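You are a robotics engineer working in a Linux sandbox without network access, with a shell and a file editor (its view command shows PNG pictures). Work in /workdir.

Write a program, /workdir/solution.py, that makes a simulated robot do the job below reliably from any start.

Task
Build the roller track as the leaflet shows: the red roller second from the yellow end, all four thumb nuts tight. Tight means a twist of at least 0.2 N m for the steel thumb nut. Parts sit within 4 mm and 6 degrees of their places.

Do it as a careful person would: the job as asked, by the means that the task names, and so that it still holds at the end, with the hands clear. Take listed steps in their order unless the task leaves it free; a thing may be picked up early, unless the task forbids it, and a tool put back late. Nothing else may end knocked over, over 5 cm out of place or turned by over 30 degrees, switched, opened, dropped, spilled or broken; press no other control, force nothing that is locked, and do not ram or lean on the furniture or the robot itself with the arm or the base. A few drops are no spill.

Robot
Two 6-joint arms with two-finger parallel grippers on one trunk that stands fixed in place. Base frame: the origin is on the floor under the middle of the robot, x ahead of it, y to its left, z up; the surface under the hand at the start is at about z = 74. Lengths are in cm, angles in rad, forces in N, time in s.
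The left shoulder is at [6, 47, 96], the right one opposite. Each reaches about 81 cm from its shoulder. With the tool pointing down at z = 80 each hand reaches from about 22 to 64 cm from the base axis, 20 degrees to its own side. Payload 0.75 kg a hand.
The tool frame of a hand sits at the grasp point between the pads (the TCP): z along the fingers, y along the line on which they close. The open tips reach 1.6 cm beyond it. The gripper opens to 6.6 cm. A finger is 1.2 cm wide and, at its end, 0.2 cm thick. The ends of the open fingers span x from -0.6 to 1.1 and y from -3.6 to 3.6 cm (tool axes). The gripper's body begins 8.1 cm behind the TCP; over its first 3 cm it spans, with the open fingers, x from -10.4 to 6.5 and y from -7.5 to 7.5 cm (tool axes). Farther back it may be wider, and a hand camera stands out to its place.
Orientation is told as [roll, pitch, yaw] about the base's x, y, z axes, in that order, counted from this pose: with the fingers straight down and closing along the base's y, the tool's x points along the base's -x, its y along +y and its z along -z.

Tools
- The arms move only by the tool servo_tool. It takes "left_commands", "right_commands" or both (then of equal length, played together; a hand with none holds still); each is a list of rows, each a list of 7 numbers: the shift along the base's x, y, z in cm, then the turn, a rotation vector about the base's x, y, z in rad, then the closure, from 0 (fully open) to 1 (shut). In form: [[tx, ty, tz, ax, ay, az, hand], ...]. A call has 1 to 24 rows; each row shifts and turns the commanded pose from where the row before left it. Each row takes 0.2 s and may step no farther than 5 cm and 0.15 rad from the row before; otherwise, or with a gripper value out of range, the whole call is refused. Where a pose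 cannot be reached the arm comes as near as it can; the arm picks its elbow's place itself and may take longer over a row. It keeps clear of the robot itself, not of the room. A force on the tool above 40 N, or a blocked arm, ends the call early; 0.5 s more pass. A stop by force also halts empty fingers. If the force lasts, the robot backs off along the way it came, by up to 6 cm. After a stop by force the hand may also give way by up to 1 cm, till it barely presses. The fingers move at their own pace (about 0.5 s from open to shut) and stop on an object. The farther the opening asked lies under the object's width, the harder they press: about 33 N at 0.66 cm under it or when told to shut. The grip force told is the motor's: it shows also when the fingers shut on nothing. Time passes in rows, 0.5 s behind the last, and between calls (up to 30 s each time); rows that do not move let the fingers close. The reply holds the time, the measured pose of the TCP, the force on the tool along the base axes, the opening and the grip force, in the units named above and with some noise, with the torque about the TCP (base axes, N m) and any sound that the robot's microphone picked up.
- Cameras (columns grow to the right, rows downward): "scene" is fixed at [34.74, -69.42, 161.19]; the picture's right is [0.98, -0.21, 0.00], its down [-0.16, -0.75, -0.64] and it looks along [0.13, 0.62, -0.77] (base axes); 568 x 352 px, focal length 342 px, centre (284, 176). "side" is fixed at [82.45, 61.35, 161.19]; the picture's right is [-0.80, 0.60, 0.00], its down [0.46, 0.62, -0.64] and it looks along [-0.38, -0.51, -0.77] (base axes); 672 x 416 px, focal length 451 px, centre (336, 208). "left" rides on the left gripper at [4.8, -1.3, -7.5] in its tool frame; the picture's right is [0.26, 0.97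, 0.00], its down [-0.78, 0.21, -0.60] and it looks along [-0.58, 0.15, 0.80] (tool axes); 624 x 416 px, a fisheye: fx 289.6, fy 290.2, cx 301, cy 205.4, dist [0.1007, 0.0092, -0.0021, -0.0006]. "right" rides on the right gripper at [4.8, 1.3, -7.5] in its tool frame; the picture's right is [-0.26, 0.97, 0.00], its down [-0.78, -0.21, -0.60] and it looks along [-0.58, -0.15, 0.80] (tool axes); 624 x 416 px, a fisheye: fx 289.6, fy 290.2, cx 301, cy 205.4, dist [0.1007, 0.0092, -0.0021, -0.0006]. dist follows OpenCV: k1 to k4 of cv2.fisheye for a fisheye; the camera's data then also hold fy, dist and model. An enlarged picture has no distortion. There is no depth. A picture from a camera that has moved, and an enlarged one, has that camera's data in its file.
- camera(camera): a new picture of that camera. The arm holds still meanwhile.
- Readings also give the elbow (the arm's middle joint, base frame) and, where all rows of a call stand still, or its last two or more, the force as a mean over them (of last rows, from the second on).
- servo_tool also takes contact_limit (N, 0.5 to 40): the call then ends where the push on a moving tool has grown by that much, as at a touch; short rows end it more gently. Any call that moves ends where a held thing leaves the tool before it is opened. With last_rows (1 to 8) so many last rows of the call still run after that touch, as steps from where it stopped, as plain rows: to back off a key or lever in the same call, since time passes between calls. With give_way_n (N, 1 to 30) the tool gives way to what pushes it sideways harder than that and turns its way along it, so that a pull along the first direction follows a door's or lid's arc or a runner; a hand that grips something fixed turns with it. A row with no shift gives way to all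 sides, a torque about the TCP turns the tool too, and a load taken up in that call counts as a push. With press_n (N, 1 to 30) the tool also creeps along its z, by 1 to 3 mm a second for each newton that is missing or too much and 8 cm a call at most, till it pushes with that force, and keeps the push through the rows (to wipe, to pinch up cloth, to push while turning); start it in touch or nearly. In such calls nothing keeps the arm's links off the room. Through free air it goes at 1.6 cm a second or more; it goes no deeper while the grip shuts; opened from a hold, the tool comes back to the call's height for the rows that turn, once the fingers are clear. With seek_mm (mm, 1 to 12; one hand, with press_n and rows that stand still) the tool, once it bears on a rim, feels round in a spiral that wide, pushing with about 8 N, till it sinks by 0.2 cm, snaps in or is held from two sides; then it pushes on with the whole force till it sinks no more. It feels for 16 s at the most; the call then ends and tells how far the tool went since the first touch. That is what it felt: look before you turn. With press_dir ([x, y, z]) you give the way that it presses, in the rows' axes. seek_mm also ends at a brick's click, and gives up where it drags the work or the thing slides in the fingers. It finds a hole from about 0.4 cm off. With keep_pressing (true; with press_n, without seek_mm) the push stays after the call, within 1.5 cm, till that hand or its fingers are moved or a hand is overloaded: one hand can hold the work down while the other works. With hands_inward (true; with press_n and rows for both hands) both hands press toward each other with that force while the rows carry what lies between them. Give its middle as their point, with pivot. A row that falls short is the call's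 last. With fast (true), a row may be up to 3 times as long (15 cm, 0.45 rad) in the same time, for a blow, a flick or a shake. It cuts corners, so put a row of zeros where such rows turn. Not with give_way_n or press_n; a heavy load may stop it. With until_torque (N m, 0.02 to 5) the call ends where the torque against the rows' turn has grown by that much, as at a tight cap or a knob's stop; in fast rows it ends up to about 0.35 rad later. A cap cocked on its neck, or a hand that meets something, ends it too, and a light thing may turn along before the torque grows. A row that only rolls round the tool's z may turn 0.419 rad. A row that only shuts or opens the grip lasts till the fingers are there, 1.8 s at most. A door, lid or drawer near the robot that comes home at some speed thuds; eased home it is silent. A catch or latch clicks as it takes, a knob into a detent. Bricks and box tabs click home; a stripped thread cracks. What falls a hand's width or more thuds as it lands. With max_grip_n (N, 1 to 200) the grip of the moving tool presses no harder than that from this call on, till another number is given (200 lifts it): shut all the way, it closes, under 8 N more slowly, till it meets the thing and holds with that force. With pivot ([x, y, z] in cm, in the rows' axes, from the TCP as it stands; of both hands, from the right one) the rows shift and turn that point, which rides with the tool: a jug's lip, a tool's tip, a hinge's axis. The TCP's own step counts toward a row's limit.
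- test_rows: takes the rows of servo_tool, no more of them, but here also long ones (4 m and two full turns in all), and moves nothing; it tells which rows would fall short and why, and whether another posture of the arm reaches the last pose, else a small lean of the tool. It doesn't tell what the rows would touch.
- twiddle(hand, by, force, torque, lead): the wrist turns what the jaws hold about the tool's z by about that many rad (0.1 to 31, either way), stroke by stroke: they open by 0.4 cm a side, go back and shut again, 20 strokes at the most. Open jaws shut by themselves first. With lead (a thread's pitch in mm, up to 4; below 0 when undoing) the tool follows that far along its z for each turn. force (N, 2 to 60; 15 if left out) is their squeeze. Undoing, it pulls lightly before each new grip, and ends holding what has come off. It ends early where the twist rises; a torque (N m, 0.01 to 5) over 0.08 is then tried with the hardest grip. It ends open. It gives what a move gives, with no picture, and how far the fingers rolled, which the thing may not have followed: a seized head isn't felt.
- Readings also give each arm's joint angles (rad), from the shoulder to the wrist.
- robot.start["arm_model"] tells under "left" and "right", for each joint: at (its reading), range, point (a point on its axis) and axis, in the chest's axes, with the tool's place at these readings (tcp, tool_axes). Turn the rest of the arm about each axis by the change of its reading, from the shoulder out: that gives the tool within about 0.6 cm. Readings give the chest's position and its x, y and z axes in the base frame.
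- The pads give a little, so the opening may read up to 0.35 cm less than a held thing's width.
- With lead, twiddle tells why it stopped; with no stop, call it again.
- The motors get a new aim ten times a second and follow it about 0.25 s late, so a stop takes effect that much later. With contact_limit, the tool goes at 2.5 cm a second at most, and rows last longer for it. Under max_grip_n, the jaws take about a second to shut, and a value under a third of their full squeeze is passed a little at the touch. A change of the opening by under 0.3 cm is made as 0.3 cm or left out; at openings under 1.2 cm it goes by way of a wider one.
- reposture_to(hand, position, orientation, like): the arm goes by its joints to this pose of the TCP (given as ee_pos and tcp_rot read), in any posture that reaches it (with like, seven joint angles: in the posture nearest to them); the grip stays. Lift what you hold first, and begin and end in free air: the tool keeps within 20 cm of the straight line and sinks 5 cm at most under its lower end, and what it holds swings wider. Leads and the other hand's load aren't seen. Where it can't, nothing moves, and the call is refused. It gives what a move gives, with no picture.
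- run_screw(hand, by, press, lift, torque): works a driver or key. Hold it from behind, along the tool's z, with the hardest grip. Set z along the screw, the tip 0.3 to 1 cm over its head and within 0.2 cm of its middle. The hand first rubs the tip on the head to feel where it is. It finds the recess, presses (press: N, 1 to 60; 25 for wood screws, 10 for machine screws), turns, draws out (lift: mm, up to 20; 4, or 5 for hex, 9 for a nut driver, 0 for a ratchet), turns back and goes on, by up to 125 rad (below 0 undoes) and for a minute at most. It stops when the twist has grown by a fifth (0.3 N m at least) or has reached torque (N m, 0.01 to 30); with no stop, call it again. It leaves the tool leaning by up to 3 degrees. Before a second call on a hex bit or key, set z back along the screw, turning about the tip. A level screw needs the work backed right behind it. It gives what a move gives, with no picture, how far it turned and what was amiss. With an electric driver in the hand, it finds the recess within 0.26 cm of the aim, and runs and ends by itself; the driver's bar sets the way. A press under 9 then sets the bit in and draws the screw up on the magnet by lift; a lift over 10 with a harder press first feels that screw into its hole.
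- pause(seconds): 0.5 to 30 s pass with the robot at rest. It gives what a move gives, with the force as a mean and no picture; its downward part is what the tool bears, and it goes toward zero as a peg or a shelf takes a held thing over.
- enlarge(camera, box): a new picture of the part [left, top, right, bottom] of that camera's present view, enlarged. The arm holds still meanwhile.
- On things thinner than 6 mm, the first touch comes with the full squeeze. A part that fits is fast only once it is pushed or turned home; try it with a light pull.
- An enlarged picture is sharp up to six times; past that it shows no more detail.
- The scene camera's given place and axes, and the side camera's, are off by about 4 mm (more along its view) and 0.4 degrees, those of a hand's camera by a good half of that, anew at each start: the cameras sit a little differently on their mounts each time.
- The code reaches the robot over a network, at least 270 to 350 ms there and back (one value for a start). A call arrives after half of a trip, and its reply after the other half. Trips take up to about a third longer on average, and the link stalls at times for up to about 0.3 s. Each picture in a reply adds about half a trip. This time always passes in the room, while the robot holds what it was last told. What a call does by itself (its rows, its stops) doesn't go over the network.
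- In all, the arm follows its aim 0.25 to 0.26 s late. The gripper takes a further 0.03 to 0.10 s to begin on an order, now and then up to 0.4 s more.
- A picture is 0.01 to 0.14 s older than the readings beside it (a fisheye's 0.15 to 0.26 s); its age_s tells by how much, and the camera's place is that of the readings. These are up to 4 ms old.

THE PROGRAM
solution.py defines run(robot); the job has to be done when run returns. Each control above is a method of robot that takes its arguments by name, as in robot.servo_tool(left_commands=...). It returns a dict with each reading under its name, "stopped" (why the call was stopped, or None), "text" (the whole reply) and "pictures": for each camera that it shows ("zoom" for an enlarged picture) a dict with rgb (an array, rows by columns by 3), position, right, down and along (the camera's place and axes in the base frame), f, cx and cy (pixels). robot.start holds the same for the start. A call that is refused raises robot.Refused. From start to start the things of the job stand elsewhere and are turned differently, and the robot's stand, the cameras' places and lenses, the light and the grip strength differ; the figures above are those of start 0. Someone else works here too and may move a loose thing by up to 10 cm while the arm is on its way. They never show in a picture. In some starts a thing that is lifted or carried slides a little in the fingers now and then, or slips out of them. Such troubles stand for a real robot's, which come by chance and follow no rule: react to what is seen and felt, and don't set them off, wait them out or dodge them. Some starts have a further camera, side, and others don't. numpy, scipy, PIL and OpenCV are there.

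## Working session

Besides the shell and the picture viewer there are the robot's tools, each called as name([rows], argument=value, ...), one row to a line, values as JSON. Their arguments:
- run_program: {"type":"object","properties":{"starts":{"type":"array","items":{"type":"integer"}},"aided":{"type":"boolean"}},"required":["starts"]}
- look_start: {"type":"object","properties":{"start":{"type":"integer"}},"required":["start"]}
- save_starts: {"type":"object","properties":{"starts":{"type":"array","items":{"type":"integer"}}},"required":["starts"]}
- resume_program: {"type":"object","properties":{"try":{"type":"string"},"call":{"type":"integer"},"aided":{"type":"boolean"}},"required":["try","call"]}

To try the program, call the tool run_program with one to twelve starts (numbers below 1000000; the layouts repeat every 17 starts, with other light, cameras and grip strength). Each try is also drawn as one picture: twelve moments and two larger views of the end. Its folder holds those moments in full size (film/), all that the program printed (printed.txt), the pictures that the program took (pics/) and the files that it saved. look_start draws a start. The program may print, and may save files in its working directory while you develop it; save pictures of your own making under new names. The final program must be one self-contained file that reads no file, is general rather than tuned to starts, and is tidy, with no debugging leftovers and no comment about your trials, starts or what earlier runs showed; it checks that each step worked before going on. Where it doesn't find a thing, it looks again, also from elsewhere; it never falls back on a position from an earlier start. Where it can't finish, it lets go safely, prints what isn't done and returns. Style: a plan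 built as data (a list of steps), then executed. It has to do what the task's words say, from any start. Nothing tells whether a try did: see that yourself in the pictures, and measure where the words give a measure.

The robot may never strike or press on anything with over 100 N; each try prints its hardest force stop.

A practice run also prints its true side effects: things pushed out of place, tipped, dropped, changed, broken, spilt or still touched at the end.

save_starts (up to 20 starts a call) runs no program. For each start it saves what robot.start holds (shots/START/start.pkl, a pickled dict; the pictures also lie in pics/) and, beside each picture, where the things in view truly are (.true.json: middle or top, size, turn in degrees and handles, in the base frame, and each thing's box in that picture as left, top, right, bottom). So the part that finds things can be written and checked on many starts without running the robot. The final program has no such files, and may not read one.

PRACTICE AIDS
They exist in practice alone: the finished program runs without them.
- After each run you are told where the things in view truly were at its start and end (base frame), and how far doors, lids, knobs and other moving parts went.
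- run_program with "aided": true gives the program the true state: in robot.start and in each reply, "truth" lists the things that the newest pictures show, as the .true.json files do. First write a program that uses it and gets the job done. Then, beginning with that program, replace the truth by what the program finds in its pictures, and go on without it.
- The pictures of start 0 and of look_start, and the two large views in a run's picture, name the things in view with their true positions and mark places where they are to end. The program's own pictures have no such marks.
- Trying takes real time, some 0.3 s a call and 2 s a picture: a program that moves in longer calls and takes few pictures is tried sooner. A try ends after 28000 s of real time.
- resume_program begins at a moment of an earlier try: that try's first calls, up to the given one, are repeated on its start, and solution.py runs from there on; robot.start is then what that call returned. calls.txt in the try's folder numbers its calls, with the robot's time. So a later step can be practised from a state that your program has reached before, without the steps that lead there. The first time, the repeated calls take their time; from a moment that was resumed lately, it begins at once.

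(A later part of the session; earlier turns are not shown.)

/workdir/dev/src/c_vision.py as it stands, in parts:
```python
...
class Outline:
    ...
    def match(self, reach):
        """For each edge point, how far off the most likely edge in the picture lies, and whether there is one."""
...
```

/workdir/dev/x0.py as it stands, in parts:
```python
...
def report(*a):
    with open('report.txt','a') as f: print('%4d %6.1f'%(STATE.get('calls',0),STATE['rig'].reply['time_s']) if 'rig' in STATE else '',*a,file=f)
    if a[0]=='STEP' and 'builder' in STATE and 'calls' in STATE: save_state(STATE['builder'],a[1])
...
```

```bash
cd /workdir/runs; python - <<'P'
import glob,re,numpy as np
for f in sorted(glob.glob('021_*/report.txt')+glob.glob('017_*/report.txt')):
    prev=''
    for l in open(f):
        if 'stops so far' in l and 'stopped' not in l: continue
        m=re.match(r'\s*(\d+)\s+\S+\s+held (.*) q (\S+) n (\d+) \[(.*?)\] \[(.*?)\]',l)
        if m and 'nut' not in m[2]:
            d=np.array(m[5].split(),float)
            if np.abs(d[:3]).max()>2.0 or np.abs(d[3:]).max()>35 or float(m[3])<0.55: print(f[:12],l.strip()[:130],'| after',prev.split()[2])
        if 'left the tool' in l and 'NOTE' in l: print(f[:12],l.strip()[:30],'SLIP',l[l.index('row'):][:22],'|',prev.strip()[:150])
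        if re.match(r'\s*\d+\s+\d+\.\d\s',l) and 'frame' not in l: prev=l
P
```

```text
017_start201 506  823.3   held rail q 0.91 n 111 [  0.    0.1   0.1  -0.1 -36.3   0.4] [-6.   0.   1.3] | after held
017_start202 46   96.1   held rail q 0.87 n 97 [-2.1 -0.4  0.2  0.  98.4 16.1] [-6.1 -0.1  1.9] | after held
017_start202 66  130.2   held rail q 0.91 n 97 [-1.3 -0.1  0.4 -0.  48.   1.3] [-6.1 -0.   1.8] | after held
017_start202 180  326.2 NOTE heard: thud |  SLIP row 9 (left hand): the | 179  322.7   held thumb nut q 0.83 n 47 [-1.  -0.1 -0.9 -0.  12.4 -0.1] [ 0.2 -0.   1.3]
017_start204 568  936.5   held rail q 0.92 n 117 [  0.6   0.   -0.1   0.3 -40.   -2. ] [-5.8  0.   2.2] | after held
021_start307 51  100.2   held rail q 0.77 n 56 [-0.6 -0.1  0.2 -2.6 43.8  3.3] [-6.  -0.   1.6] | after carry
021_start307 515  906.5   held red roller q 0.91 n 75 [-0.9  0.   0.3 -0.  67.8 -0.3] [-2.7  0.   1.9] | after held
021_start307 524  932.3   held red roller q 0.89 n 76 [  0.7   0.   -0.2  -0.1 -54.4  -2.6] [-2.7  0.   1.7] | after insert
021_start307 529  939.5   held red roller q 0.92 n 74 [-0.8  0.   0.6  0.  71.6  1.1] [-2.7  0.   1.9] | after held
021_start307 534  944.4   held red roller q 0.89 n 76 [  0.9  -0.   -0.1   0.1 -70.7   1.4] [-2.7  0.   1.7] | after insert
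021_start307 577 1011.9   held plain roller q 0.87 n 76 [ 0.   0.2  2.1 -0.2 38.4  2.8] [-2.9  0.   1.3] | after held
021_start307 598 1042.8   held plain roller q 0.79 n 75 [-0.8 -0.   0.6  0.  80.4  2.8] [-2.9  0.   1.3] | after carry
021_start308 50   98.5   held rail q 0.75 n 64 [-0.8 -0.3 -0.6 -0.1 67.4  4. ] [-6.  -0.1  1.9] | after NOTE
021_start308 113  196.9   held end stop q 0.83 n 58 [-0.8 -0.5  8.7 -4.7 33.2 12.8] [-0.3  0.   2.9] | after carry
021_start308 194  331.1 NOTE stopped in row SLIP row 11 (left hand): th | 193  326.9    carry 25 [80.7 80.7 80.7 80.2 78.4 78.4 77.9 77.7 77.7 77.7 77.7 77.7 77.7 77.7 77.7 77.7 77.7 77.7 77.7 77.7 77.7 77.7 77.7 77.7 77.7]
021_start309 92  172.1   held entry block q 0.81 n 57 [ 0.4 -0.2  2.2  0.8 29.5  4.7] [-0.1 -0.1  2.4] | after carry
021_start309 172  309.7 NOTE stopped in row SLIP row 7 (right hand): th | 171  306.4    carry 22 [77.6 77.6 77.6 77.6 77.6 77.6 77.6 77.6 77.6 77.6 77.6 77.6 77.6 77.6 77.6 77.6 77.6 77.6 77.6 77.6 77.6 77.6]
021_start309 378  651.7 NOTE stopped in row SLIP row 5 (right hand): th | 377  648.8    carry 22 [79.4 79.4 79.4 79.4 79.4 79.4 79.4 81.4 83.4 83.4 83.4 83.4 83.8 83.8 84.3 84.3 84.3 84.3 84.3 83.9 83.8 83.5]
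021_start311 334  564.7   held plain roller q 0.91 n 76 [-1.   0.   0.  -0.  97.9  2.3] [-2.8  0.   1.3] | after held
021_start311 340  575.1   held plain roller q 0.93 n 76 [  0.8   0.   -0.3  -0.  -77.5   0.7] [-2.8  0.   1.1] | after insert
021_start312 828 1523.1 NOTE stopped in row SLIP row 12 (right hand): t | 827 1518.8    carry 6 [85.7 85.7 85.7 85.7 85.7 85.7]
021_start312 866 1580.7 NOTE stopped in row SLIP row 11 (right hand): t | 865 1576.7    carry 5 [85.9 85.9 85.9 85.9 85.9]
021_start312 904 1638.8 NOTE stopped in row SLIP row 12 (right hand): t | 903 1634.5    carry 6 [85.7 85.7 85.7 85.7 85.7 85.7]
021_start313 489  826.6   held rail q 0.74 n 57 [  3.6  -0.8  -2.4   1.  -73.1  23.4] [-5.8 -0.2  0.5] | after carry
021_start314 314  525.0   held plain roller q 0.76 n 74 [-0.8 -0.1  0.8  0.1 68.6  4. ] [-3.  -0.   1.3] | after carry
021_start315 130  248.9 NOTE stops so far:  SLIP row 13 (left hand): th | 128  238.8    carry 31 [83.3 84.6 86.6 86.6 86.6 86.6 86.6 86.6 86.6 86.6 86.6 86.6 86.6 84.6 83.7 83.7 83.7 83.7 83.1 83.1 82.  82.  82.  82.  82.  8
021_start315 714 1244.3 NOTE stops so far:  SLIP row 3 (left hand): the | 713 1241.6    carry 2 [86. 86.]
021_start315 756 1305.7 NOTE stops so far:  SLIP row 3 (left hand): the | 755 1302.9    carry 2 [85.8 85.8]
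021_start315 798 1366.6 NOTE stops so far:  SLIP row 3 (left hand): the | 797 1363.8    carry 2 [85.8 85.8]
021_start315 838 1422.6 NOTE stops so far:  SLIP row 6 (left hand): the | 837 1419.8    carry 5 [85.7 85.7 85.7 85.7 85.7]
021_start316 262  470.0 NOTE stopped in row SLIP row 9 (right hand): th | 261  466.2    carry 29 [79.9 81.9 81.9 81.9 81.9 81.9 81.9 81.8 79.8 78.3 78.3 78.3 78.3 79.  81.  83.  83.  83.  83.1 83.1 83.1 83.1 83.1 83.1 83.1 8
021_start316 302  536.8   held plain roller q 0.79 n 76 [ 3.8 -0.2 -0.1  0.3  4.5 -5. ] [-2.7 -0.   1.1] | after opening
021_start316 305  544.9   held plain roller q 0.85 n 74 [-0.7 -0.   0.7  0.  67.8  1.4] [-2.7 -0.   1.3] | after carry
021_start316 328  578.6   held plain roller q 0.78 n 76 [-0.9 -0.2  1.1  0.2 67.8  0.6] [-2.8 -0.   1.4] | after carry
021_start316 482  808.5   held rail q 0.81 n 64 [-0.5  0.5 -0.9 -0.  37.  -4.9] [-5.9  0.1  1.7] | after carry
021_start317 48   94.3 NOTE stopped in row  SLIP row 7 (right hand): th | 47   91.0    carry 38 [78.6 78.6 78.8 80.8 80.8 80.8 80.8 80.8 80.8 80.8 80.8 80.8 80.8 81.4 83.4 83.4 83.4 83.4 83.4 83.4 83.4 83.4 81.4 80.  81.9 81
021_start317 228  403.4 NOTE stopped in row SLIP row 7 (right hand): th | 227  400.2    carry 14 [77.8 77.8 77.8 77.8 77.8 77.8 77.8 77.8 77.8 77.8 77.8 77.8 77.8 77.8]
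021_start317 413  735.4   held red roller q 0.86 n 76 [ 0.3  0.   2.2 -0.3 11.2 -8.9] [-2.9 -0.   1.8] | after carry
021_start317 487  839.1   held plain roller q 0.81 n 75 [-0.7  0.   0.4 -0.2 56.3 -2.5] [-2.5 -0.   2.1] | after carry
021_start317 537  925.7   held plain roller q 0.84 n 76 [-0.7  0.1  0.5 -0.1 76.5 -6.7] [-2.7 -0.   1.2] | after carry
021_start317 614 1035.5   held rail q 0.80 n 60 [-0.7  0.1  0.5  0.9 56.5 -7.2] [-6.1  0.   0.9] | after carry
021_start317 888 1594.0 NOTE stopped in row SLIP row 6 (right hand): th | 887 1591.1    carry 19 [77.8 77.8 77.8 77.8 77.8 77.8 79.6 81.6 83.6 85.2 85.4 85.4 85.4 85.4 85.7 85.9 85.9 85.9 85.9]
021_start318 311  549.1   held plain roller q 0.84 n 75 [-0.8 -0.   0.7  0.  57.8 -6.8] [-2.8  0.   1.6] | after carry
021_start318 378  648.5   held plain roller q 0.83 n 77 [-0.4 -0.   0.3  0.  38.6  2.2] [-2.9  0.   1.4] | after carry
```

```bash
cd /workdir/dev; ls; wc -l src/*; cat mk.sh; cat src/a_head* src/b_shapes*
```

```text
an1.py
ba0.py
ba1.py
ba2.py
base.py
e1.py
e2.py
e3.py
fing.py
fing2.py
geo.py
k0.py
k1.py
ld.py
mk.sh
mont.py
o1.py
o2.py
o3.py
o4.py
o5.py
o6.py
o7.py
o8.py
o9.py
old
q1.py
q2.py
q3.py
q4.py
q5.py
src
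sv.py
t1.py
t2.py
t3.py
t4.py
t5.py
t6.py
v.py
x0.py
x1.py
x2.py
x3.py
x4.py
x5.py
xa.py
   102 src/a_head.py
   254 src/b_shapes.py
   176 src/c_vision.py
   311 src/d_arm.py
   292 src/e_bench.py
   116 src/e_overview.py
   266 src/f_watch.py
   377 src/g_hands.py
    64 src/h_plan.py
  1958 total
#!/bin/bash
# mk.sh [state.pkl] [test.py]
cd /workdir/dev; cat src/*.py x0.py $2 > ../solution.py
if [ -n "$1" ]; then python - $1 >> ../solution.py <<'P'
import sys,base64
print("def BLOB():\n    import base64\n    return base64.b64decode(%r)"%base64.b64encode(open(sys.argv[1],'rb').read()).decode())
P
fi
python -c "import ast;ast.parse(open('../solution.py').read())"
"""Builds the roller track of the leaflet with two soft arms.

Every part is found, gripped and set in by fitting its known shape to the pictures of the hand cameras.
The far side of the frame lies beyond the reach of an upright hand, so the rails are first laid aside,
parts are passed to the hand that needs them, and the frame is drawn to the front of the table.
Lengths are in cm, angles in rad, and a pose is a 4 x 4 matrix.
"""
import itertools
from collections import Counter
from dataclasses import dataclass
from functools import partial
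from typing import Callable

import cv2
import numpy as np
from scipy.spatial.transform import Rotation

cv2.setNumThreads(1)

TABLE = 74.0
HANDS = ("left", "right")
SIDE = {"left": 1.0, "right": -1.0}
OTHER = {"left": "right", "right": "left"}
FULL_OPENING = 6.6
FINGERTIP = 1.75
FINGERTIP_CORNERS = np.array([(0.9, 0, 1.75), (-0.35, 0, 1.85)])
X, Y, Z = np.eye(3)


# ---------------------------------------------------------------- poses

def rotation(vector):
    return cv2.Rodrigues(np.asarray(vector, float))[0]


def rotation_vector(matrix):
    return Rotation.from_matrix(matrix).as_rotvec()


def pose(position=(0, 0, 0), axes=None):
    result = np.eye(4)
    result[:3, 3] = position
    if axes is not None:
        result[:3, :3] = axes
    return result


def flat(x, y, yaw, z=TABLE):
    return pose((x, y, z), rotation(yaw * Z))


def heading(placed):
    return np.arctan2(placed[1, 0], placed[0, 0])


def inverse(placed):
    return pose(-placed[:3, :3].T @ placed[:3, 3], placed[:3, :3].T)


def carry(placed, points):
    return points @ placed[:3, :3].T + placed[:3, 3]


def shifted(placed, shift):
    return pose(shift) @ placed


def from_twist(twist):
    return pose(twist[:3], rotation(twist[3:]))


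def to_twist(placed):
    return np.r_[placed[:3, 3], rotation_vector(placed[:3, :3])]


def wrapped(angle):
    return (angle + np.pi) % (2 * np.pi) - np.pi


def between(start, end, share):
    return start @ from_twist(share * to_twist(inverse(start) @ end))


def adjoint(placed):
    axes, result = placed[:3, :3], np.zeros((6, 6))
    result[:3, :3] = result[3:, 3:] = axes
    result[:3, 3:] = np.cross(placed[:3, 3], axes.T).T
    return result


def spread(shifts, turns, pivot=np.eye(4)):
    """The covariance of a body's pose, in its own axes, that may shift along and turn about the pivot's axes."""
    root = adjoint(pivot) * np.r_[np.broadcast_to(shifts, 3), np.broadcast_to(turns, 3)]
    return root @ root.T


def unit(vector):
    return vector / np.maximum(np.linalg.norm(vector, axis=-1, keepdims=True), 1e-9)


def dot(first, second):
    return np.sum(first * second, axis=-1)


# ---------------------------------------------------------------- shapes

# A cue weighs the relative change of red, green and blue that tells a face from what lies beside it.
ANY = (0, 0, 0)
LIGHT = (0.33, 0.34, 0.33)
METAL = (-0.5, 0, 1.5)
YELLOW = (0.5, 0.5, -1)
BLUE = (-1, 0, 1)
RED = (1, -1, 0)
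DARK = (-1, 0, 0)


class Shape:
    """Points on the edges of a body, its round rods, and boxes that hide what lies behind it."""

    def __init__(self):
        self.edges = np.zeros((0, 6, 3))
        self.holes = []
        self.rods = []
        self.boxes = []

    def add(self, points, along, face, side, cue, inner_cue):
        """Edge points between two faces: `cue` holds where they lie on the outline, `inner_cue` elsewhere."""
        fields = [np.broadcast_to(field, points.shape) for field in (points, along, face, side, cue, inner_cue)]
        self.edges = np.concatenate([self.edges, np.stack(fields, axis=1)])

    def line(self, start, end, face, side, cue, inner_cue=None, gap=0.35):
        start, end = np.array(start, float), np.array(end, float)
        count = max(1, round(np.linalg.norm(end - start) / gap) - 1)
        points = np.linspace(start, end, count + 2)[1:-1]
        self.add(points, unit(end - start), face, side, cue, cue if inner_cue is None else inner_cue)

    def ring(self, centre, axis, radius, kind, cue, inner_cue=None, count=16):
        """A circle: the "rim" of an end face, a "hole" or a "spot" in a face, or a "band" round a rod."""
        angles = np.arange(count)[:, None] * 2 * np.pi / count
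        first = np.cross(axis, X if abs(axis[0]) < 0.9 else Y)
        out = np.cos(angles) * first + np.sin(angles) * np.cross(axis, first)
        face, side = {"rim": (axis, out), "hole": (axis, axis - 0.01 * out), "spot": (axis, axis + 0.01 * out),
                      "band": (out, out + 0.01 * axis)}[kind]
        if kind == "hole":
            self.holes += range(len(self.edges), len(self.edges) + count)
        self.add(centre + radius * out, np.cross(axis, out), face, unit(side), cue,
                 cue if inner_cue is None else inner_cue)

    def rod(self, start, end, radius, cue=ANY, gap=0.3):
        start, end = np.array(start, float), np.array(end, float)
        count = max(3, round(np.linalg.norm(end - start) / gap))
        self.rods.append((np.linspace(start, end, count), unit(end - start), radius, np.array(cue, float)))

    def top(self, low, high, cue, inner_cue=None, ends=True):
        (x0, y0), (x1, y1, z) = low[:2], high
        for y, side in ((y0, -Y), (y1, Y)):
            self.line((x0, y, z), (x1, y, z), Z, side, cue, inner_cue)
        for x, side in ((x0, -X), (x1, X)) if ends else ():
            self.line((x, y0, z), (x, y1, z), Z, side, cue, inner_cue, gap=0.25)

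    def include(self, other, placed, edges=True):
        """Adds another shape that stands square to this one."""
        turn = placed[:3, :3].T
        self.boxes += [np.sort(carry(placed, np.array(box, float)), axis=0) for box in other.boxes]
        if edges:
            moved = other.edges.copy()
            moved[:, 0] = carry(placed, moved[:, 0])
            moved[:, 1:4] = moved[:, 1:4] @ turn
            self.edges = np.concatenate([self.edges, moved])
            self.rods += [(carry(placed, points), axis @ turn, radius, cue) for points, axis, radius, cue in other.rods]
        return self

    def hides(self, points, eye):
        hidden = np.zeros(len(points), bool)
        rays = eye - points
        rays = np.where(np.abs(rays) < 1e-9, 1e-9, rays)
        for low, high in self.boxes:
            first, second = (np.add(low, 0.03) - points) / rays, (np.subtract(high, 0.03) - points) / rays
            enters, leaves = np.minimum(first, second).max(axis=1), np.maximum(first, second).min(axis=1)
            hidden |= (leaves > np.maximum(enters, 0)) & (enters < 1)
        return hidden

    def seen_from(self, eye):
        """The edge points in view, with their directions, the way off their face, and their cues."""
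        points, along, face, side, cue, inner_cue = self.edges.transpose(1, 0, 2)
        sight = unit(eye - points)
        face_seen, side_seen = dot(sight, face) > 0.02, dot(sight, side) > 0.02
        blend = dot(face, side)[:, None]
        off = unit(np.where(face_seen[:, None], side - blend * face, face - blend * side))
        cue = np.where((face_seen & side_seen)[:, None], inner_cue, cue)
        found = [np.stack([points, along, off, cue], axis=1)[face_seen | side_seen]]
        found[0] = found[0][~self.hides(found[0][:, 0], eye)]
        for middle, axis, radius, cue in self.rods:
            toward = eye - middle[0] - axis * dot(eye - middle[0], axis)
            lean = min(radius / np.linalg.norm(toward), 0.99)
            for sign in (-1, 1):
                off = lean * unit(toward) + sign * np.sqrt(1 - lean ** 2) * np.cross(axis, unit(toward))
                rows = np.stack(np.broadcast_arrays(middle + radius * off, axis, off, cue), axis=1)
                found.append(rows if radius > 1 and len(self.boxes) < 3 else rows[~self.hides(rows[:, 0], eye)])
        return np.concatenate(found).transpose(1, 0, 2)


# The frame's x runs toward its yellow end, and its z up from the table.
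FRAME_LENGTH, FRAME_OUTER, FRAME_INNER, WALL_TOP = 17.0, 9.8, 7.5, 4.8
SLOTS = (12.5, 7.5, 2.5, -2.5, -7.5, -12.5)
SLOT_FLOOR, AXLE_RADIUS = 3.8, 0.35
STUD_X, STUD_Y, STUD_TOP = 10.0, 8.7, 8.1
BAR_X, BAR_TOP, PIN_Y, PIN_TOP = 15.8, 3.0, 4.0, 5.2


def stud_shape(foot):
    shape = Shape()
    shape.rod((0, 0, foot + 0.25), (0, 0, STUD_TOP - 0.15), 0.3, gap=0.15 if foot > WALL_TOP else 0.3)
    shape.ring(STUD_TOP * Z, Z, 0.228, "spot", ANY, count=10)
    return shape


def frame_shape():
    shape = Shape()
    bounds = np.r_[-FRAME_LENGTH - 0.635, sorted(SLOTS), FRAME_LENGTH + 0.635]
    for y0, y1 in ((-FRAME_OUTER, -FRAME_INNER), (FRAME_INNER, FRAME_OUTER)):
        shape.boxes.append(((-FRAME_LENGTH, y0, 0), (FRAME_LENGTH, y1, SLOT_FLOOR)))
        for start, end in zip(bounds[:-1] + 0.635, bounds[1:] - 0.635):
            shape.top((start, y0), (end, y1, WALL_TOP), METAL)
            shape.boxes.append(((start, y0, 0), (end, y1, WALL_TOP)))
        for x in SLOTS:
            for y, side in ((y0, -Y), (y1, Y)):
                shape.line((x - 0.435, y, SLOT_FLOOR), (x + 0.435, y, SLOT_FLOOR), Z, side, METAL, gap=0.25)
        for x in (-STUD_X, STUD_X):
            shape.include(stud_shape(WALL_TOP), pose((x, np.sign(y0) * STUD_Y, 0)))
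    for x, cue, inner_cue in ((BAR_X, YELLOW, LIGHT), (-BAR_X, DARK, ANY)):
        shape.boxes.append(((x - 1.2, -FRAME_INNER, 0), (x + 1.2, FRAME_INNER, BAR_TOP)))
        for side in (-X, X):
            middle = np.array([x, 0, BAR_TOP]) + 1.19 * side
            shape.line(middle - FRAME_INNER * Y, middle + FRAME_INNER * Y, Z, side, cue, inner_cue)
        for y in (-PIN_Y, PIN_Y):
            shape.rod((x, y, BAR_TOP + 0.5), (x, y, PIN_TOP - 0.2), 0.4, METAL)
            shape.ring(np.array([x, y, PIN_TOP]), Z, 0.25, "spot", LIGHT, count=10)
    return shape


def bar_shape(size, hole_x, hole_radius, cue):
    """A bar along x with two upright holes."""
    shape = Shape()
    x, y, z = np.divide(size, 2)
    shape.boxes.append(((-x, -y, -z), (x, y, z)))
    shape.top((-x, -y), (x, y, z), cue, ANY if cue == DARK else LIGHT)
    for sign in (-1, 1):
        shape.ring(np.array([sign * hole_x, 0, z]), Z, hole_radius, "hole", LIGHT)
        shape.line((-x, sign * y, -z), (x, sign * y, -z), sign * Y, -Z, cue, gap=0.9)
        shape.line((sign * x, -y, -z), (sign * x, y, -z), sign * X, -Z, cue, gap=0.6)
        for other in (-1, 1):
            shape.line((sign * x, other * y, -z), (sign * x, other * y, z), sign * X, other * Y, cue, ANY, gap=0.5)
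    return shape


def roller_shape(cue):
    """A roller along x."""
    shape = Shape()
    shape.rod(-6.4 * X, 6.4 * X, 1.5, cue)
    shape.boxes += [((-7.1, -1.37, -0.6), (7.1, 1.37, 0.6)), ((-7.1, -1.05, -1.05), (7.1, 1.05, 1.05))]
    for side in (-X, X):
        shape.ring(6.6 * side, side, 1.5, "band", LIGHT if cue == ANY else RED, count=40)
        shape.rod(7.4 * side, 8.25 * side, AXLE_RADIUS, gap=0.2)
    return shape


def nut_shape():
    """A knurled disc on a collar."""
    shape = Shape()
    shape.ring(0.71 * Z, Z, 1.17, "rim", ANY, count=48)
    shape.ring(0.71 * Z, Z, 0.3, "hole", LIGHT, count=24)
    shape.rod(-0.1 * Z, 0.55 * Z, 1.19)
    shape.ring(-0.21 * Z, -Z, 1.17, "rim", ANY, count=24)
    shape.ring(-0.71 * Z, -Z, 0.78, "rim", ANY, count=32)
    shape.ring(-0.71 * Z, -Z, 0.35, "hole", LIGHT, count=24)
    for angle in np.radians((22, 45, 68)):
        x, y = np.cos(angle), np.sin(angle)
        shape.boxes += [((-radius * x, -radius * y, low), (radius * x, radius * y, high))
                        for radius, low, high in ((1.17, -0.21, 0.71), (0.78, -0.71, 0))]
    return shape


@dataclass(eq=False)
class Kind:
    """A sort of part. Its origin is in its middle, and the fingers close along its y."""
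    name: str
    size: tuple
    shape: Shape
    colour: str
    offset: float       # how far off its middle it is gripped, so that the camera sees an end or a hole
    tips: float         # how high above its middle the fingertips end
    gripped: float      # what the opening reads while it is held
    entry: float        # how far it sinks after it first meets the frame
    round_about: int = None
    tip_axis: tuple = (1, 0, 0)
    tip_angles: tuple = (0, np.pi / 2)     # the ways it can lie on the table, turned about the tip axis

    def hull(self):
        """Points on the part's surface that are the first to touch something."""
        if self.round_about == 2:
            return np.array([(radius * np.cos(angle), radius * np.sin(angle), z) for angle in np.arange(8) * np.pi / 4
                             for radius, z in ((1.22, 0.71), (1.22, -0.21), (0.8, -0.71))])
        corners = itertools.product(np.linspace(-0.5, 0.5, int(self.size[0])), (-0.5, 0.5), (-0.5, 0.5))
        return np.array(list(corners)) * self.size

    def tipped(self, x, y, yaw, angle):
        """The part's pose when it touches the table, turned about its tip axis."""
        axes = rotation(yaw * Z) @ rotation(np.multiply(angle, self.tip_axis))
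        return pose((x, y, TABLE - np.min(self.hull() @ axes[2])), axes)

    def grip(self, tilt):
        """The tool's pose in the part's axes. The pads meet the part half a centimetre above their lowest corner."""
        tool = pose(axes=rotation(tilt * Y) @ np.diag([1.0, -1.0, -1.0]))
        lowest = carry(tool, FINGERTIP_CORNERS)[:, 2].min()
        pad = carry(tool, np.array([0.2, 0, FINGERTIP - 0.5]))
        return shifted(tool, (self.offset - pad[0], 0, self.tips - lowest))

    def spins(self):
        """The turns that leave the part as it is, each with the lean that it gives the hand."""
        if self.round_about == 2:
            return [(pose(axes=rotation(yaw * Z)), 0.0) for yaw in np.arange(12) * np.pi / 6]
        rolls = np.linspace(-0.36, 0.36, 9) if self.round_about == 0 else [0.0]
        return [(pose(axes=rotation(yaw * Z) @ rotation(roll * X)), abs(roll)) for yaw in (0, np.pi) for roll in rolls]

    def upright(self, placed):
        """The same place, told with the part's z as near to up as its roundness allows."""
        if self.round_about != 0:
            return placed
        across = unit(np.cross(Z, placed[:3, 0]))
        return pose(placed[:3, 3], np.stack([placed[:3, 0], across, np.cross(placed[:3, 0], across)], axis=1))


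def bar_kind(name, size, hole_x, hole_radius, cue, colour, offset, bite, entry):
    shape = bar_shape(size, hole_x, hole_radius, cue)
    return Kind(name, size, shape, colour, offset, size[2] / 2 - bite, 2.13, entry)


RAIL = bar_kind("rail", (34, 2.2, 2.2), STUD_X, 0.36, BLUE, "blue", 6.2, 1.5, STUD_TOP - WALL_TOP)
END_STOP = bar_kind("end stop", (12, 2.2, 4.6), PIN_Y, 0.45, YELLOW, "yellow", 0.4, 2.1, PIN_TOP - BAR_TOP)
ENTRY_BLOCK = bar_kind("entry block", (12, 2.2, 2.6), PIN_Y, 0.46, DARK, "dark", 0.4, 1.3, PIN_TOP - BAR_TOP)
RED_ROLLER = Kind("red roller", (16.8, 3, 3), roller_shape(RED), "red", 3.0, -0.6, 2.87, 1.0, 0, tip_angles=(0,))
PLAIN_ROLLER = Kind("plain roller", (16.8, 3, 3), roller_shape(ANY), "light", 3.0, -0.6, 2.87, 1.0, 0, tip_angles=(0,))
NUT = Kind("thumb nut", (2.4, 2.4, 1.42), nut_shape(), "grey", 0.0, -0.5, 2.36, 0.5, 2,
           (0, 1, 0), (0, 0.87, np.pi / 2, np.pi))

# The leaflet: each sort of part with its seats in the frame's axes, in the order of the steps.
AXLE_HEIGHT, RAIL_TOP, THREAD = SLOT_FLOOR + AXLE_RADIUS, WALL_TOP + 2.2, 0.6
LEAFLET = {
    RED_ROLLER: [flat(SLOTS[1], 0, np.pi / 2, AXLE_HEIGHT)],
    PLAIN_ROLLER: [flat(x, 0, np.pi / 2, AXLE_HEIGHT) for x in SLOTS if x != SLOTS[1]],
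    END_STOP: [flat(BAR_X, 0, np.pi / 2, BAR_TOP + 2.3)],
    ENTRY_BLOCK: [flat(-BAR_X, 0, np.pi / 2, BAR_TOP + 1.3)],
    RAIL: [flat(0, y, 0, WALL_TOP + 1.1) for y in (-STUD_Y, STUD_Y)],
    NUT: [flat(x, y, 0, RAIL_TOP + 0.71) for x in (-STUD_X, STUD_X) for y in (-STUD_Y, STUD_Y)],
}
```

```bash
cd /workdir/dev; cat src/c_vision*
```

```text
# ---------------------------------------------------------------- pictures

# Two convex pieces round one finger, in the tool's axes, with y counted from its pad.
FINGER = (np.array([(0.9, 0, 1.75), (-0.35, 0, 1.85), (0.9, 0.2, 1.75), (-0.35, 0.2, 1.85), (2.1, 0, -3.8),
                    (2.1, 2.3, -3.8), (-2.0, 0, -4.6), (-2.0, 2.3, -4.6)]),
          np.array([(2.1, 0, -3.8), (2.1, 2.4, -3.8), (2.9, 0, -4.7), (2.9, 2.5, -4.7), (2.8, 0, -5.8), (2.8, 2.7, -5.8),
                    (2.1, 0, -7.3), (2.1, 2.7, -7.3), (-2.0, 0, -4.6), (-2.0, 2.7, -4.6), (-2.0, 0.6, -7.5),
                    (-2.0, 2.7, -7.5)]))


class Picture:
    """A picture with its lens. `camera` is where it was taken from, as far as that is known."""

    def __init__(self, shot):
        self.lens = {key: value for key, value in shot.items() if key != "rgb"}
        self.fisheye = shot.get("model") == "fisheye"
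        self.rgb = cv2.GaussianBlur(shot["rgb"].astype(np.float32), (0, 0), 0.6)
        self.size = np.array(self.rgb.shape[1::-1])
        self.focal = np.array([shot["f"], shot.get("fy", shot["f"])])
        self.centre = np.array([shot["cx"], shot["cy"]])
        axes = Rotation.from_matrix(np.array([shot["right"], shot["down"], shot["along"]]).T).as_matrix()
        self.camera = pose(shot["position"], axes)
        self.blind = np.zeros(self.rgb.shape[:2], np.uint8)

    def project(self, points):
        """The pixels of points that are given in the camera's axes."""
        if not self.fisheye:
            return points[..., :2] / np.maximum(points[..., 2:], 0.05) * self.focal + self.centre
        radius = np.maximum(np.hypot(points[..., 0], points[..., 1]), 1e-9)
        angle = np.minimum(np.arctan2(radius, points[..., 2]), 1.5)
        bent = angle * np.polyval([*self.lens["dist"][::-1], 1], angle ** 2)
        return points[..., :2] * (bent / radius)[..., None] * self.focal + self.centre

    def shows(self, pixels, margin=3):
        inside = np.all((pixels >= margin) & (pixels < self.size - margin - 1), axis=-1)
        cells = np.clip(pixels, 0, self.size - 1).astype(int)
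        return inside & (self.blind[cells[..., 1], cells[..., 0]] == 0)

    def sample(self, pixels, method=cv2.INTER_LINEAR):
        return cv2.remap(self.rgb, pixels.astype(np.float32), None, method, borderMode=cv2.BORDER_REPLICATE)

    def edge_score(self, pixels, across, cue, blur):
        """For each row of pixels, how well the picture's slopes there suit edges of these directions and cues."""
        smooth = cv2.GaussianBlur(np.log(self.rgb + 12), (0, 0), blur) * np.float32(blur)
        pixels = pixels.astype(np.float32)
        fall = 0
        for axis in (0, 1):
            slope = cv2.Sobel(smooth, -1, 1 - axis, axis, scale=-0.3) * (self.blind == 0)[..., None]
            fall = fall + cv2.remap(slope, pixels, None, cv2.INTER_LINEAR) * across[:, axis, None].astype(np.float32)
        suits = np.where(cue.any(axis=1), np.einsum("dpc,pc->dp", fall, cue.astype(np.float32)),
                         np.linalg.norm(fall, axis=2) / 3.5)
        return np.clip(suits, -0.1, 0.25).mean(axis=1)

    def mask_fingers(self, mount, opening, margin):
        self.blind[:] = 0
        for piece, side in itertools.product(FINGER, (-1, 1)):
            corners = (piece + opening / 2 * Y) * (1, side, 1)
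            chords = np.linspace(corners[:, None], corners[None], 5).reshape(-1, 3)
            pixels = self.project(carry(inverse(mount), chords))
            cv2.fillConvexPoly(self.blind, cv2.convexHull(np.clip(pixels, -5000, 5000).round().astype(np.int32)), 1)
        width = 2 * round(margin * self.focal[0]) + 1
        self.blind = cv2.dilate(self.blind, cv2.getStructuringElement(cv2.MORPH_ELLIPSE, (width, width)))
        if self.fisheye:
            columns, rows = np.meshgrid(*map(np.arange, self.size))
            self.blind[np.hypot(columns - self.centre[0], rows - self.centre[1]) > 355] = 1


@dataclass
class Fit:
    """A body's pose in the camera's axes, what the picture tells of it, and the share of its edges that showed."""
    placed: np.ndarray
    information: np.ndarray
    quality: float
    count: int


class Outline:
    """The edges of a shape as they should appear in a picture."""

    def __init__(self, picture, shape, placed, obstacles):
        self.picture = picture
        points, along, off, cue = shape.seen_from(inverse(placed)[:3, 3])
        in_camera = carry(placed, points)
        pixels = picture.project(in_camera)
        keep = picture.shows(pixels) & (in_camera[:, 2] > 0.5)
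        for obstacle, where in obstacles:
            keep &= ~obstacle.hides(carry(inverse(where), in_camera), inverse(where)[:3, 3])
        self.points, self.cue, self.pixels = points[keep], cue[keep], pixels[keep]
        self.along = unit(picture.project(carry(placed, self.points + 0.01 * along[keep])) - self.pixels)
        across = self.along[:, ::-1] * (-1, 1)
        outward = picture.project(carry(placed, self.points + 0.01 * off[keep])) - self.pixels
        self.across = across * np.where(dot(across, outward) < 0, -1, 1)[:, None]

    def profiles(self, reach):
        """Across each edge: the offsets, how well the change there suits the cue, and how strong it is."""
        offsets = np.arange(-reach - 2, reach + 2.01, 0.5)
        line = self.pixels[:, None] + offsets[:, None] * self.across[:, None]
        colours = sum(self.picture.sample(line + step * self.along[:, None]) for step in (-1.3, 0, 1.3)) / 3
        fall = colours[:, :-4] - colours[:, 4:]
        relative = fall / (colours[:, :-4] + colours[:, 4:] + 24) * 2
        suits = np.where(self.cue.any(axis=1)[:, None], dot(relative, self.cue[:, None]),
                         np.linalg.norm(relative, axis=2) / 2)
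        return offsets[2:-2], suits, np.linalg.norm(fall, axis=2)

    def match(self, reach):
        """For each edge point, how far off the most likely edge in the picture lies, and whether there is one."""
        offsets, suits, strength = self.profiles(reach)
        signal = strength if reach <= 2 else suits
        peak = (signal[:, 1:-1] >= signal[:, :-2]) & (signal[:, 1:-1] > signal[:, 2:]) & (suits[:, 1:-1] > 0.04)
        score = peak * np.sqrt(np.clip(suits[:, 1:-1], 0, 0.5)) * np.exp(-(offsets[1:-1] / reach) ** 2)
        best, rows = score.argmax(axis=1), np.arange(len(score))
        before, at, after = (signal[rows, best + step] for step in range(3))
        found = score[rows, best] > 0
        return offsets[best + 1] + found * 0.25 * (before - after) / np.minimum(before - 2 * at + after, -1e-6), found


def pixel_slopes(picture, placed, points):
    """How the pixels of a body's points move with a twist of that body."""
    here = picture.project(carry(placed, points))
    nudged = [picture.project(carry(placed @ from_twist(step), points)) for step in np.eye(6) * 1e-4]
    return np.stack([there - here for there in nudged], axis=-1) / 1e-4


def fit_shape(picture, shape, guess, looseness, reaches=(6, 4, 2.5, 1.5, 1.5), obstacles=(), start=None):
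    """Moves a shape from its guessed pose, as far as the covariance allows, until it lies on the picture's edges."""
    prior = np.linalg.inv(looseness)
    placed = guess if start is None else start
    for reach in reaches:
        outline = Outline(picture, shape, placed, obstacles)
        if len(outline.points) < 12:
            return Fit(guess, np.zeros((6, 6)), 0.0, 0)
        offsets, found = outline.match(reach)
        points, across = outline.points[found], outline.across[found]
        slopes = np.einsum("pij,pi->pj", pixel_slopes(picture, placed, points), across)
        miss, scale = -offsets[found], max(0.5, 0.35 * reach)
        strayed, step = to_twist(inverse(guess) @ placed), np.zeros(6)
        for _ in range(5):
            weights = 1 / (1 + ((miss + slopes @ step) / scale) ** 2) ** 2 / (2 * scale) ** 2
            information = (slopes.T * weights) @ slopes
            step = -np.linalg.solve(information + prior, (slopes.T * weights) @ miss + prior @ strayed)
        placed = placed @ from_twist(step)
    hits = np.sum(np.abs(miss + slopes @ step) < 1.0)
    return Fit(placed, information, hits / len(found), len(found))


def search_shape(picture, shape, guess, looseness, obstacles=(), draws=2500, tries=4, enough=0.75):
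    """Like fit_shape, for a guess that may be far off: draws poses by the covariance and fits the likeliest."""
    outline = Outline(picture, shape, guess, obstacles)
    if len(outline.points) < 12:
        return Fit(guess, np.zeros((6, 6)), 0.0, 0)
    few = np.linspace(0, len(outline.points) - 1, min(len(outline.points), 220)).astype(int)
    slopes = pixel_slopes(picture, guess, outline.points[few]) @ np.linalg.cholesky(looseness)
    width = np.sqrt(np.mean(np.sum(slopes ** 2, axis=(1, 2))))
    if width < 2.5:
        return fit_shape(picture, shape, guess, looseness, obstacles=obstacles)
    random = np.random.default_rng(0)
    steps = 1.3 * random.normal(size=(draws, 6))
    for blur, keep in ((max(1.5, width / 7), 40), (max(1.2, width / 14), 12), (1.0, 12)):
        pixels = outline.pixels[few] + np.einsum("pij,dj->dpi", slopes, steps)
        score = picture.edge_score(pixels, outline.across[few], outline.cue[few], blur) - 0.001 * dot(steps, steps)
        likeliest = np.argsort(-score)[:keep]
        found, places = steps[likeliest], pixels[likeliest]
        steps = np.r_[found, np.repeat(found, 400 // keep + 20, axis=0)]
        steps[keep:] += random.normal(size=steps[keep:].shape) * 0.9 * blur / width
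    best, tried = None, []
    for step, place in zip(found, places):
        if len(tried) < tries and all(np.abs(place - other).mean() > 2 for other in tried):
            tried.append(place)
            start = guess @ from_twist(np.linalg.cholesky(looseness) @ step)
            fit = fit_shape(picture, shape, guess, looseness, (7, 5, 3.5, 2.5, 1.5, 1.5), obstacles, start)
            best = fit if best is None or fit.quality > best.quality else best
            if best.quality > enough:
                break
    return best
```

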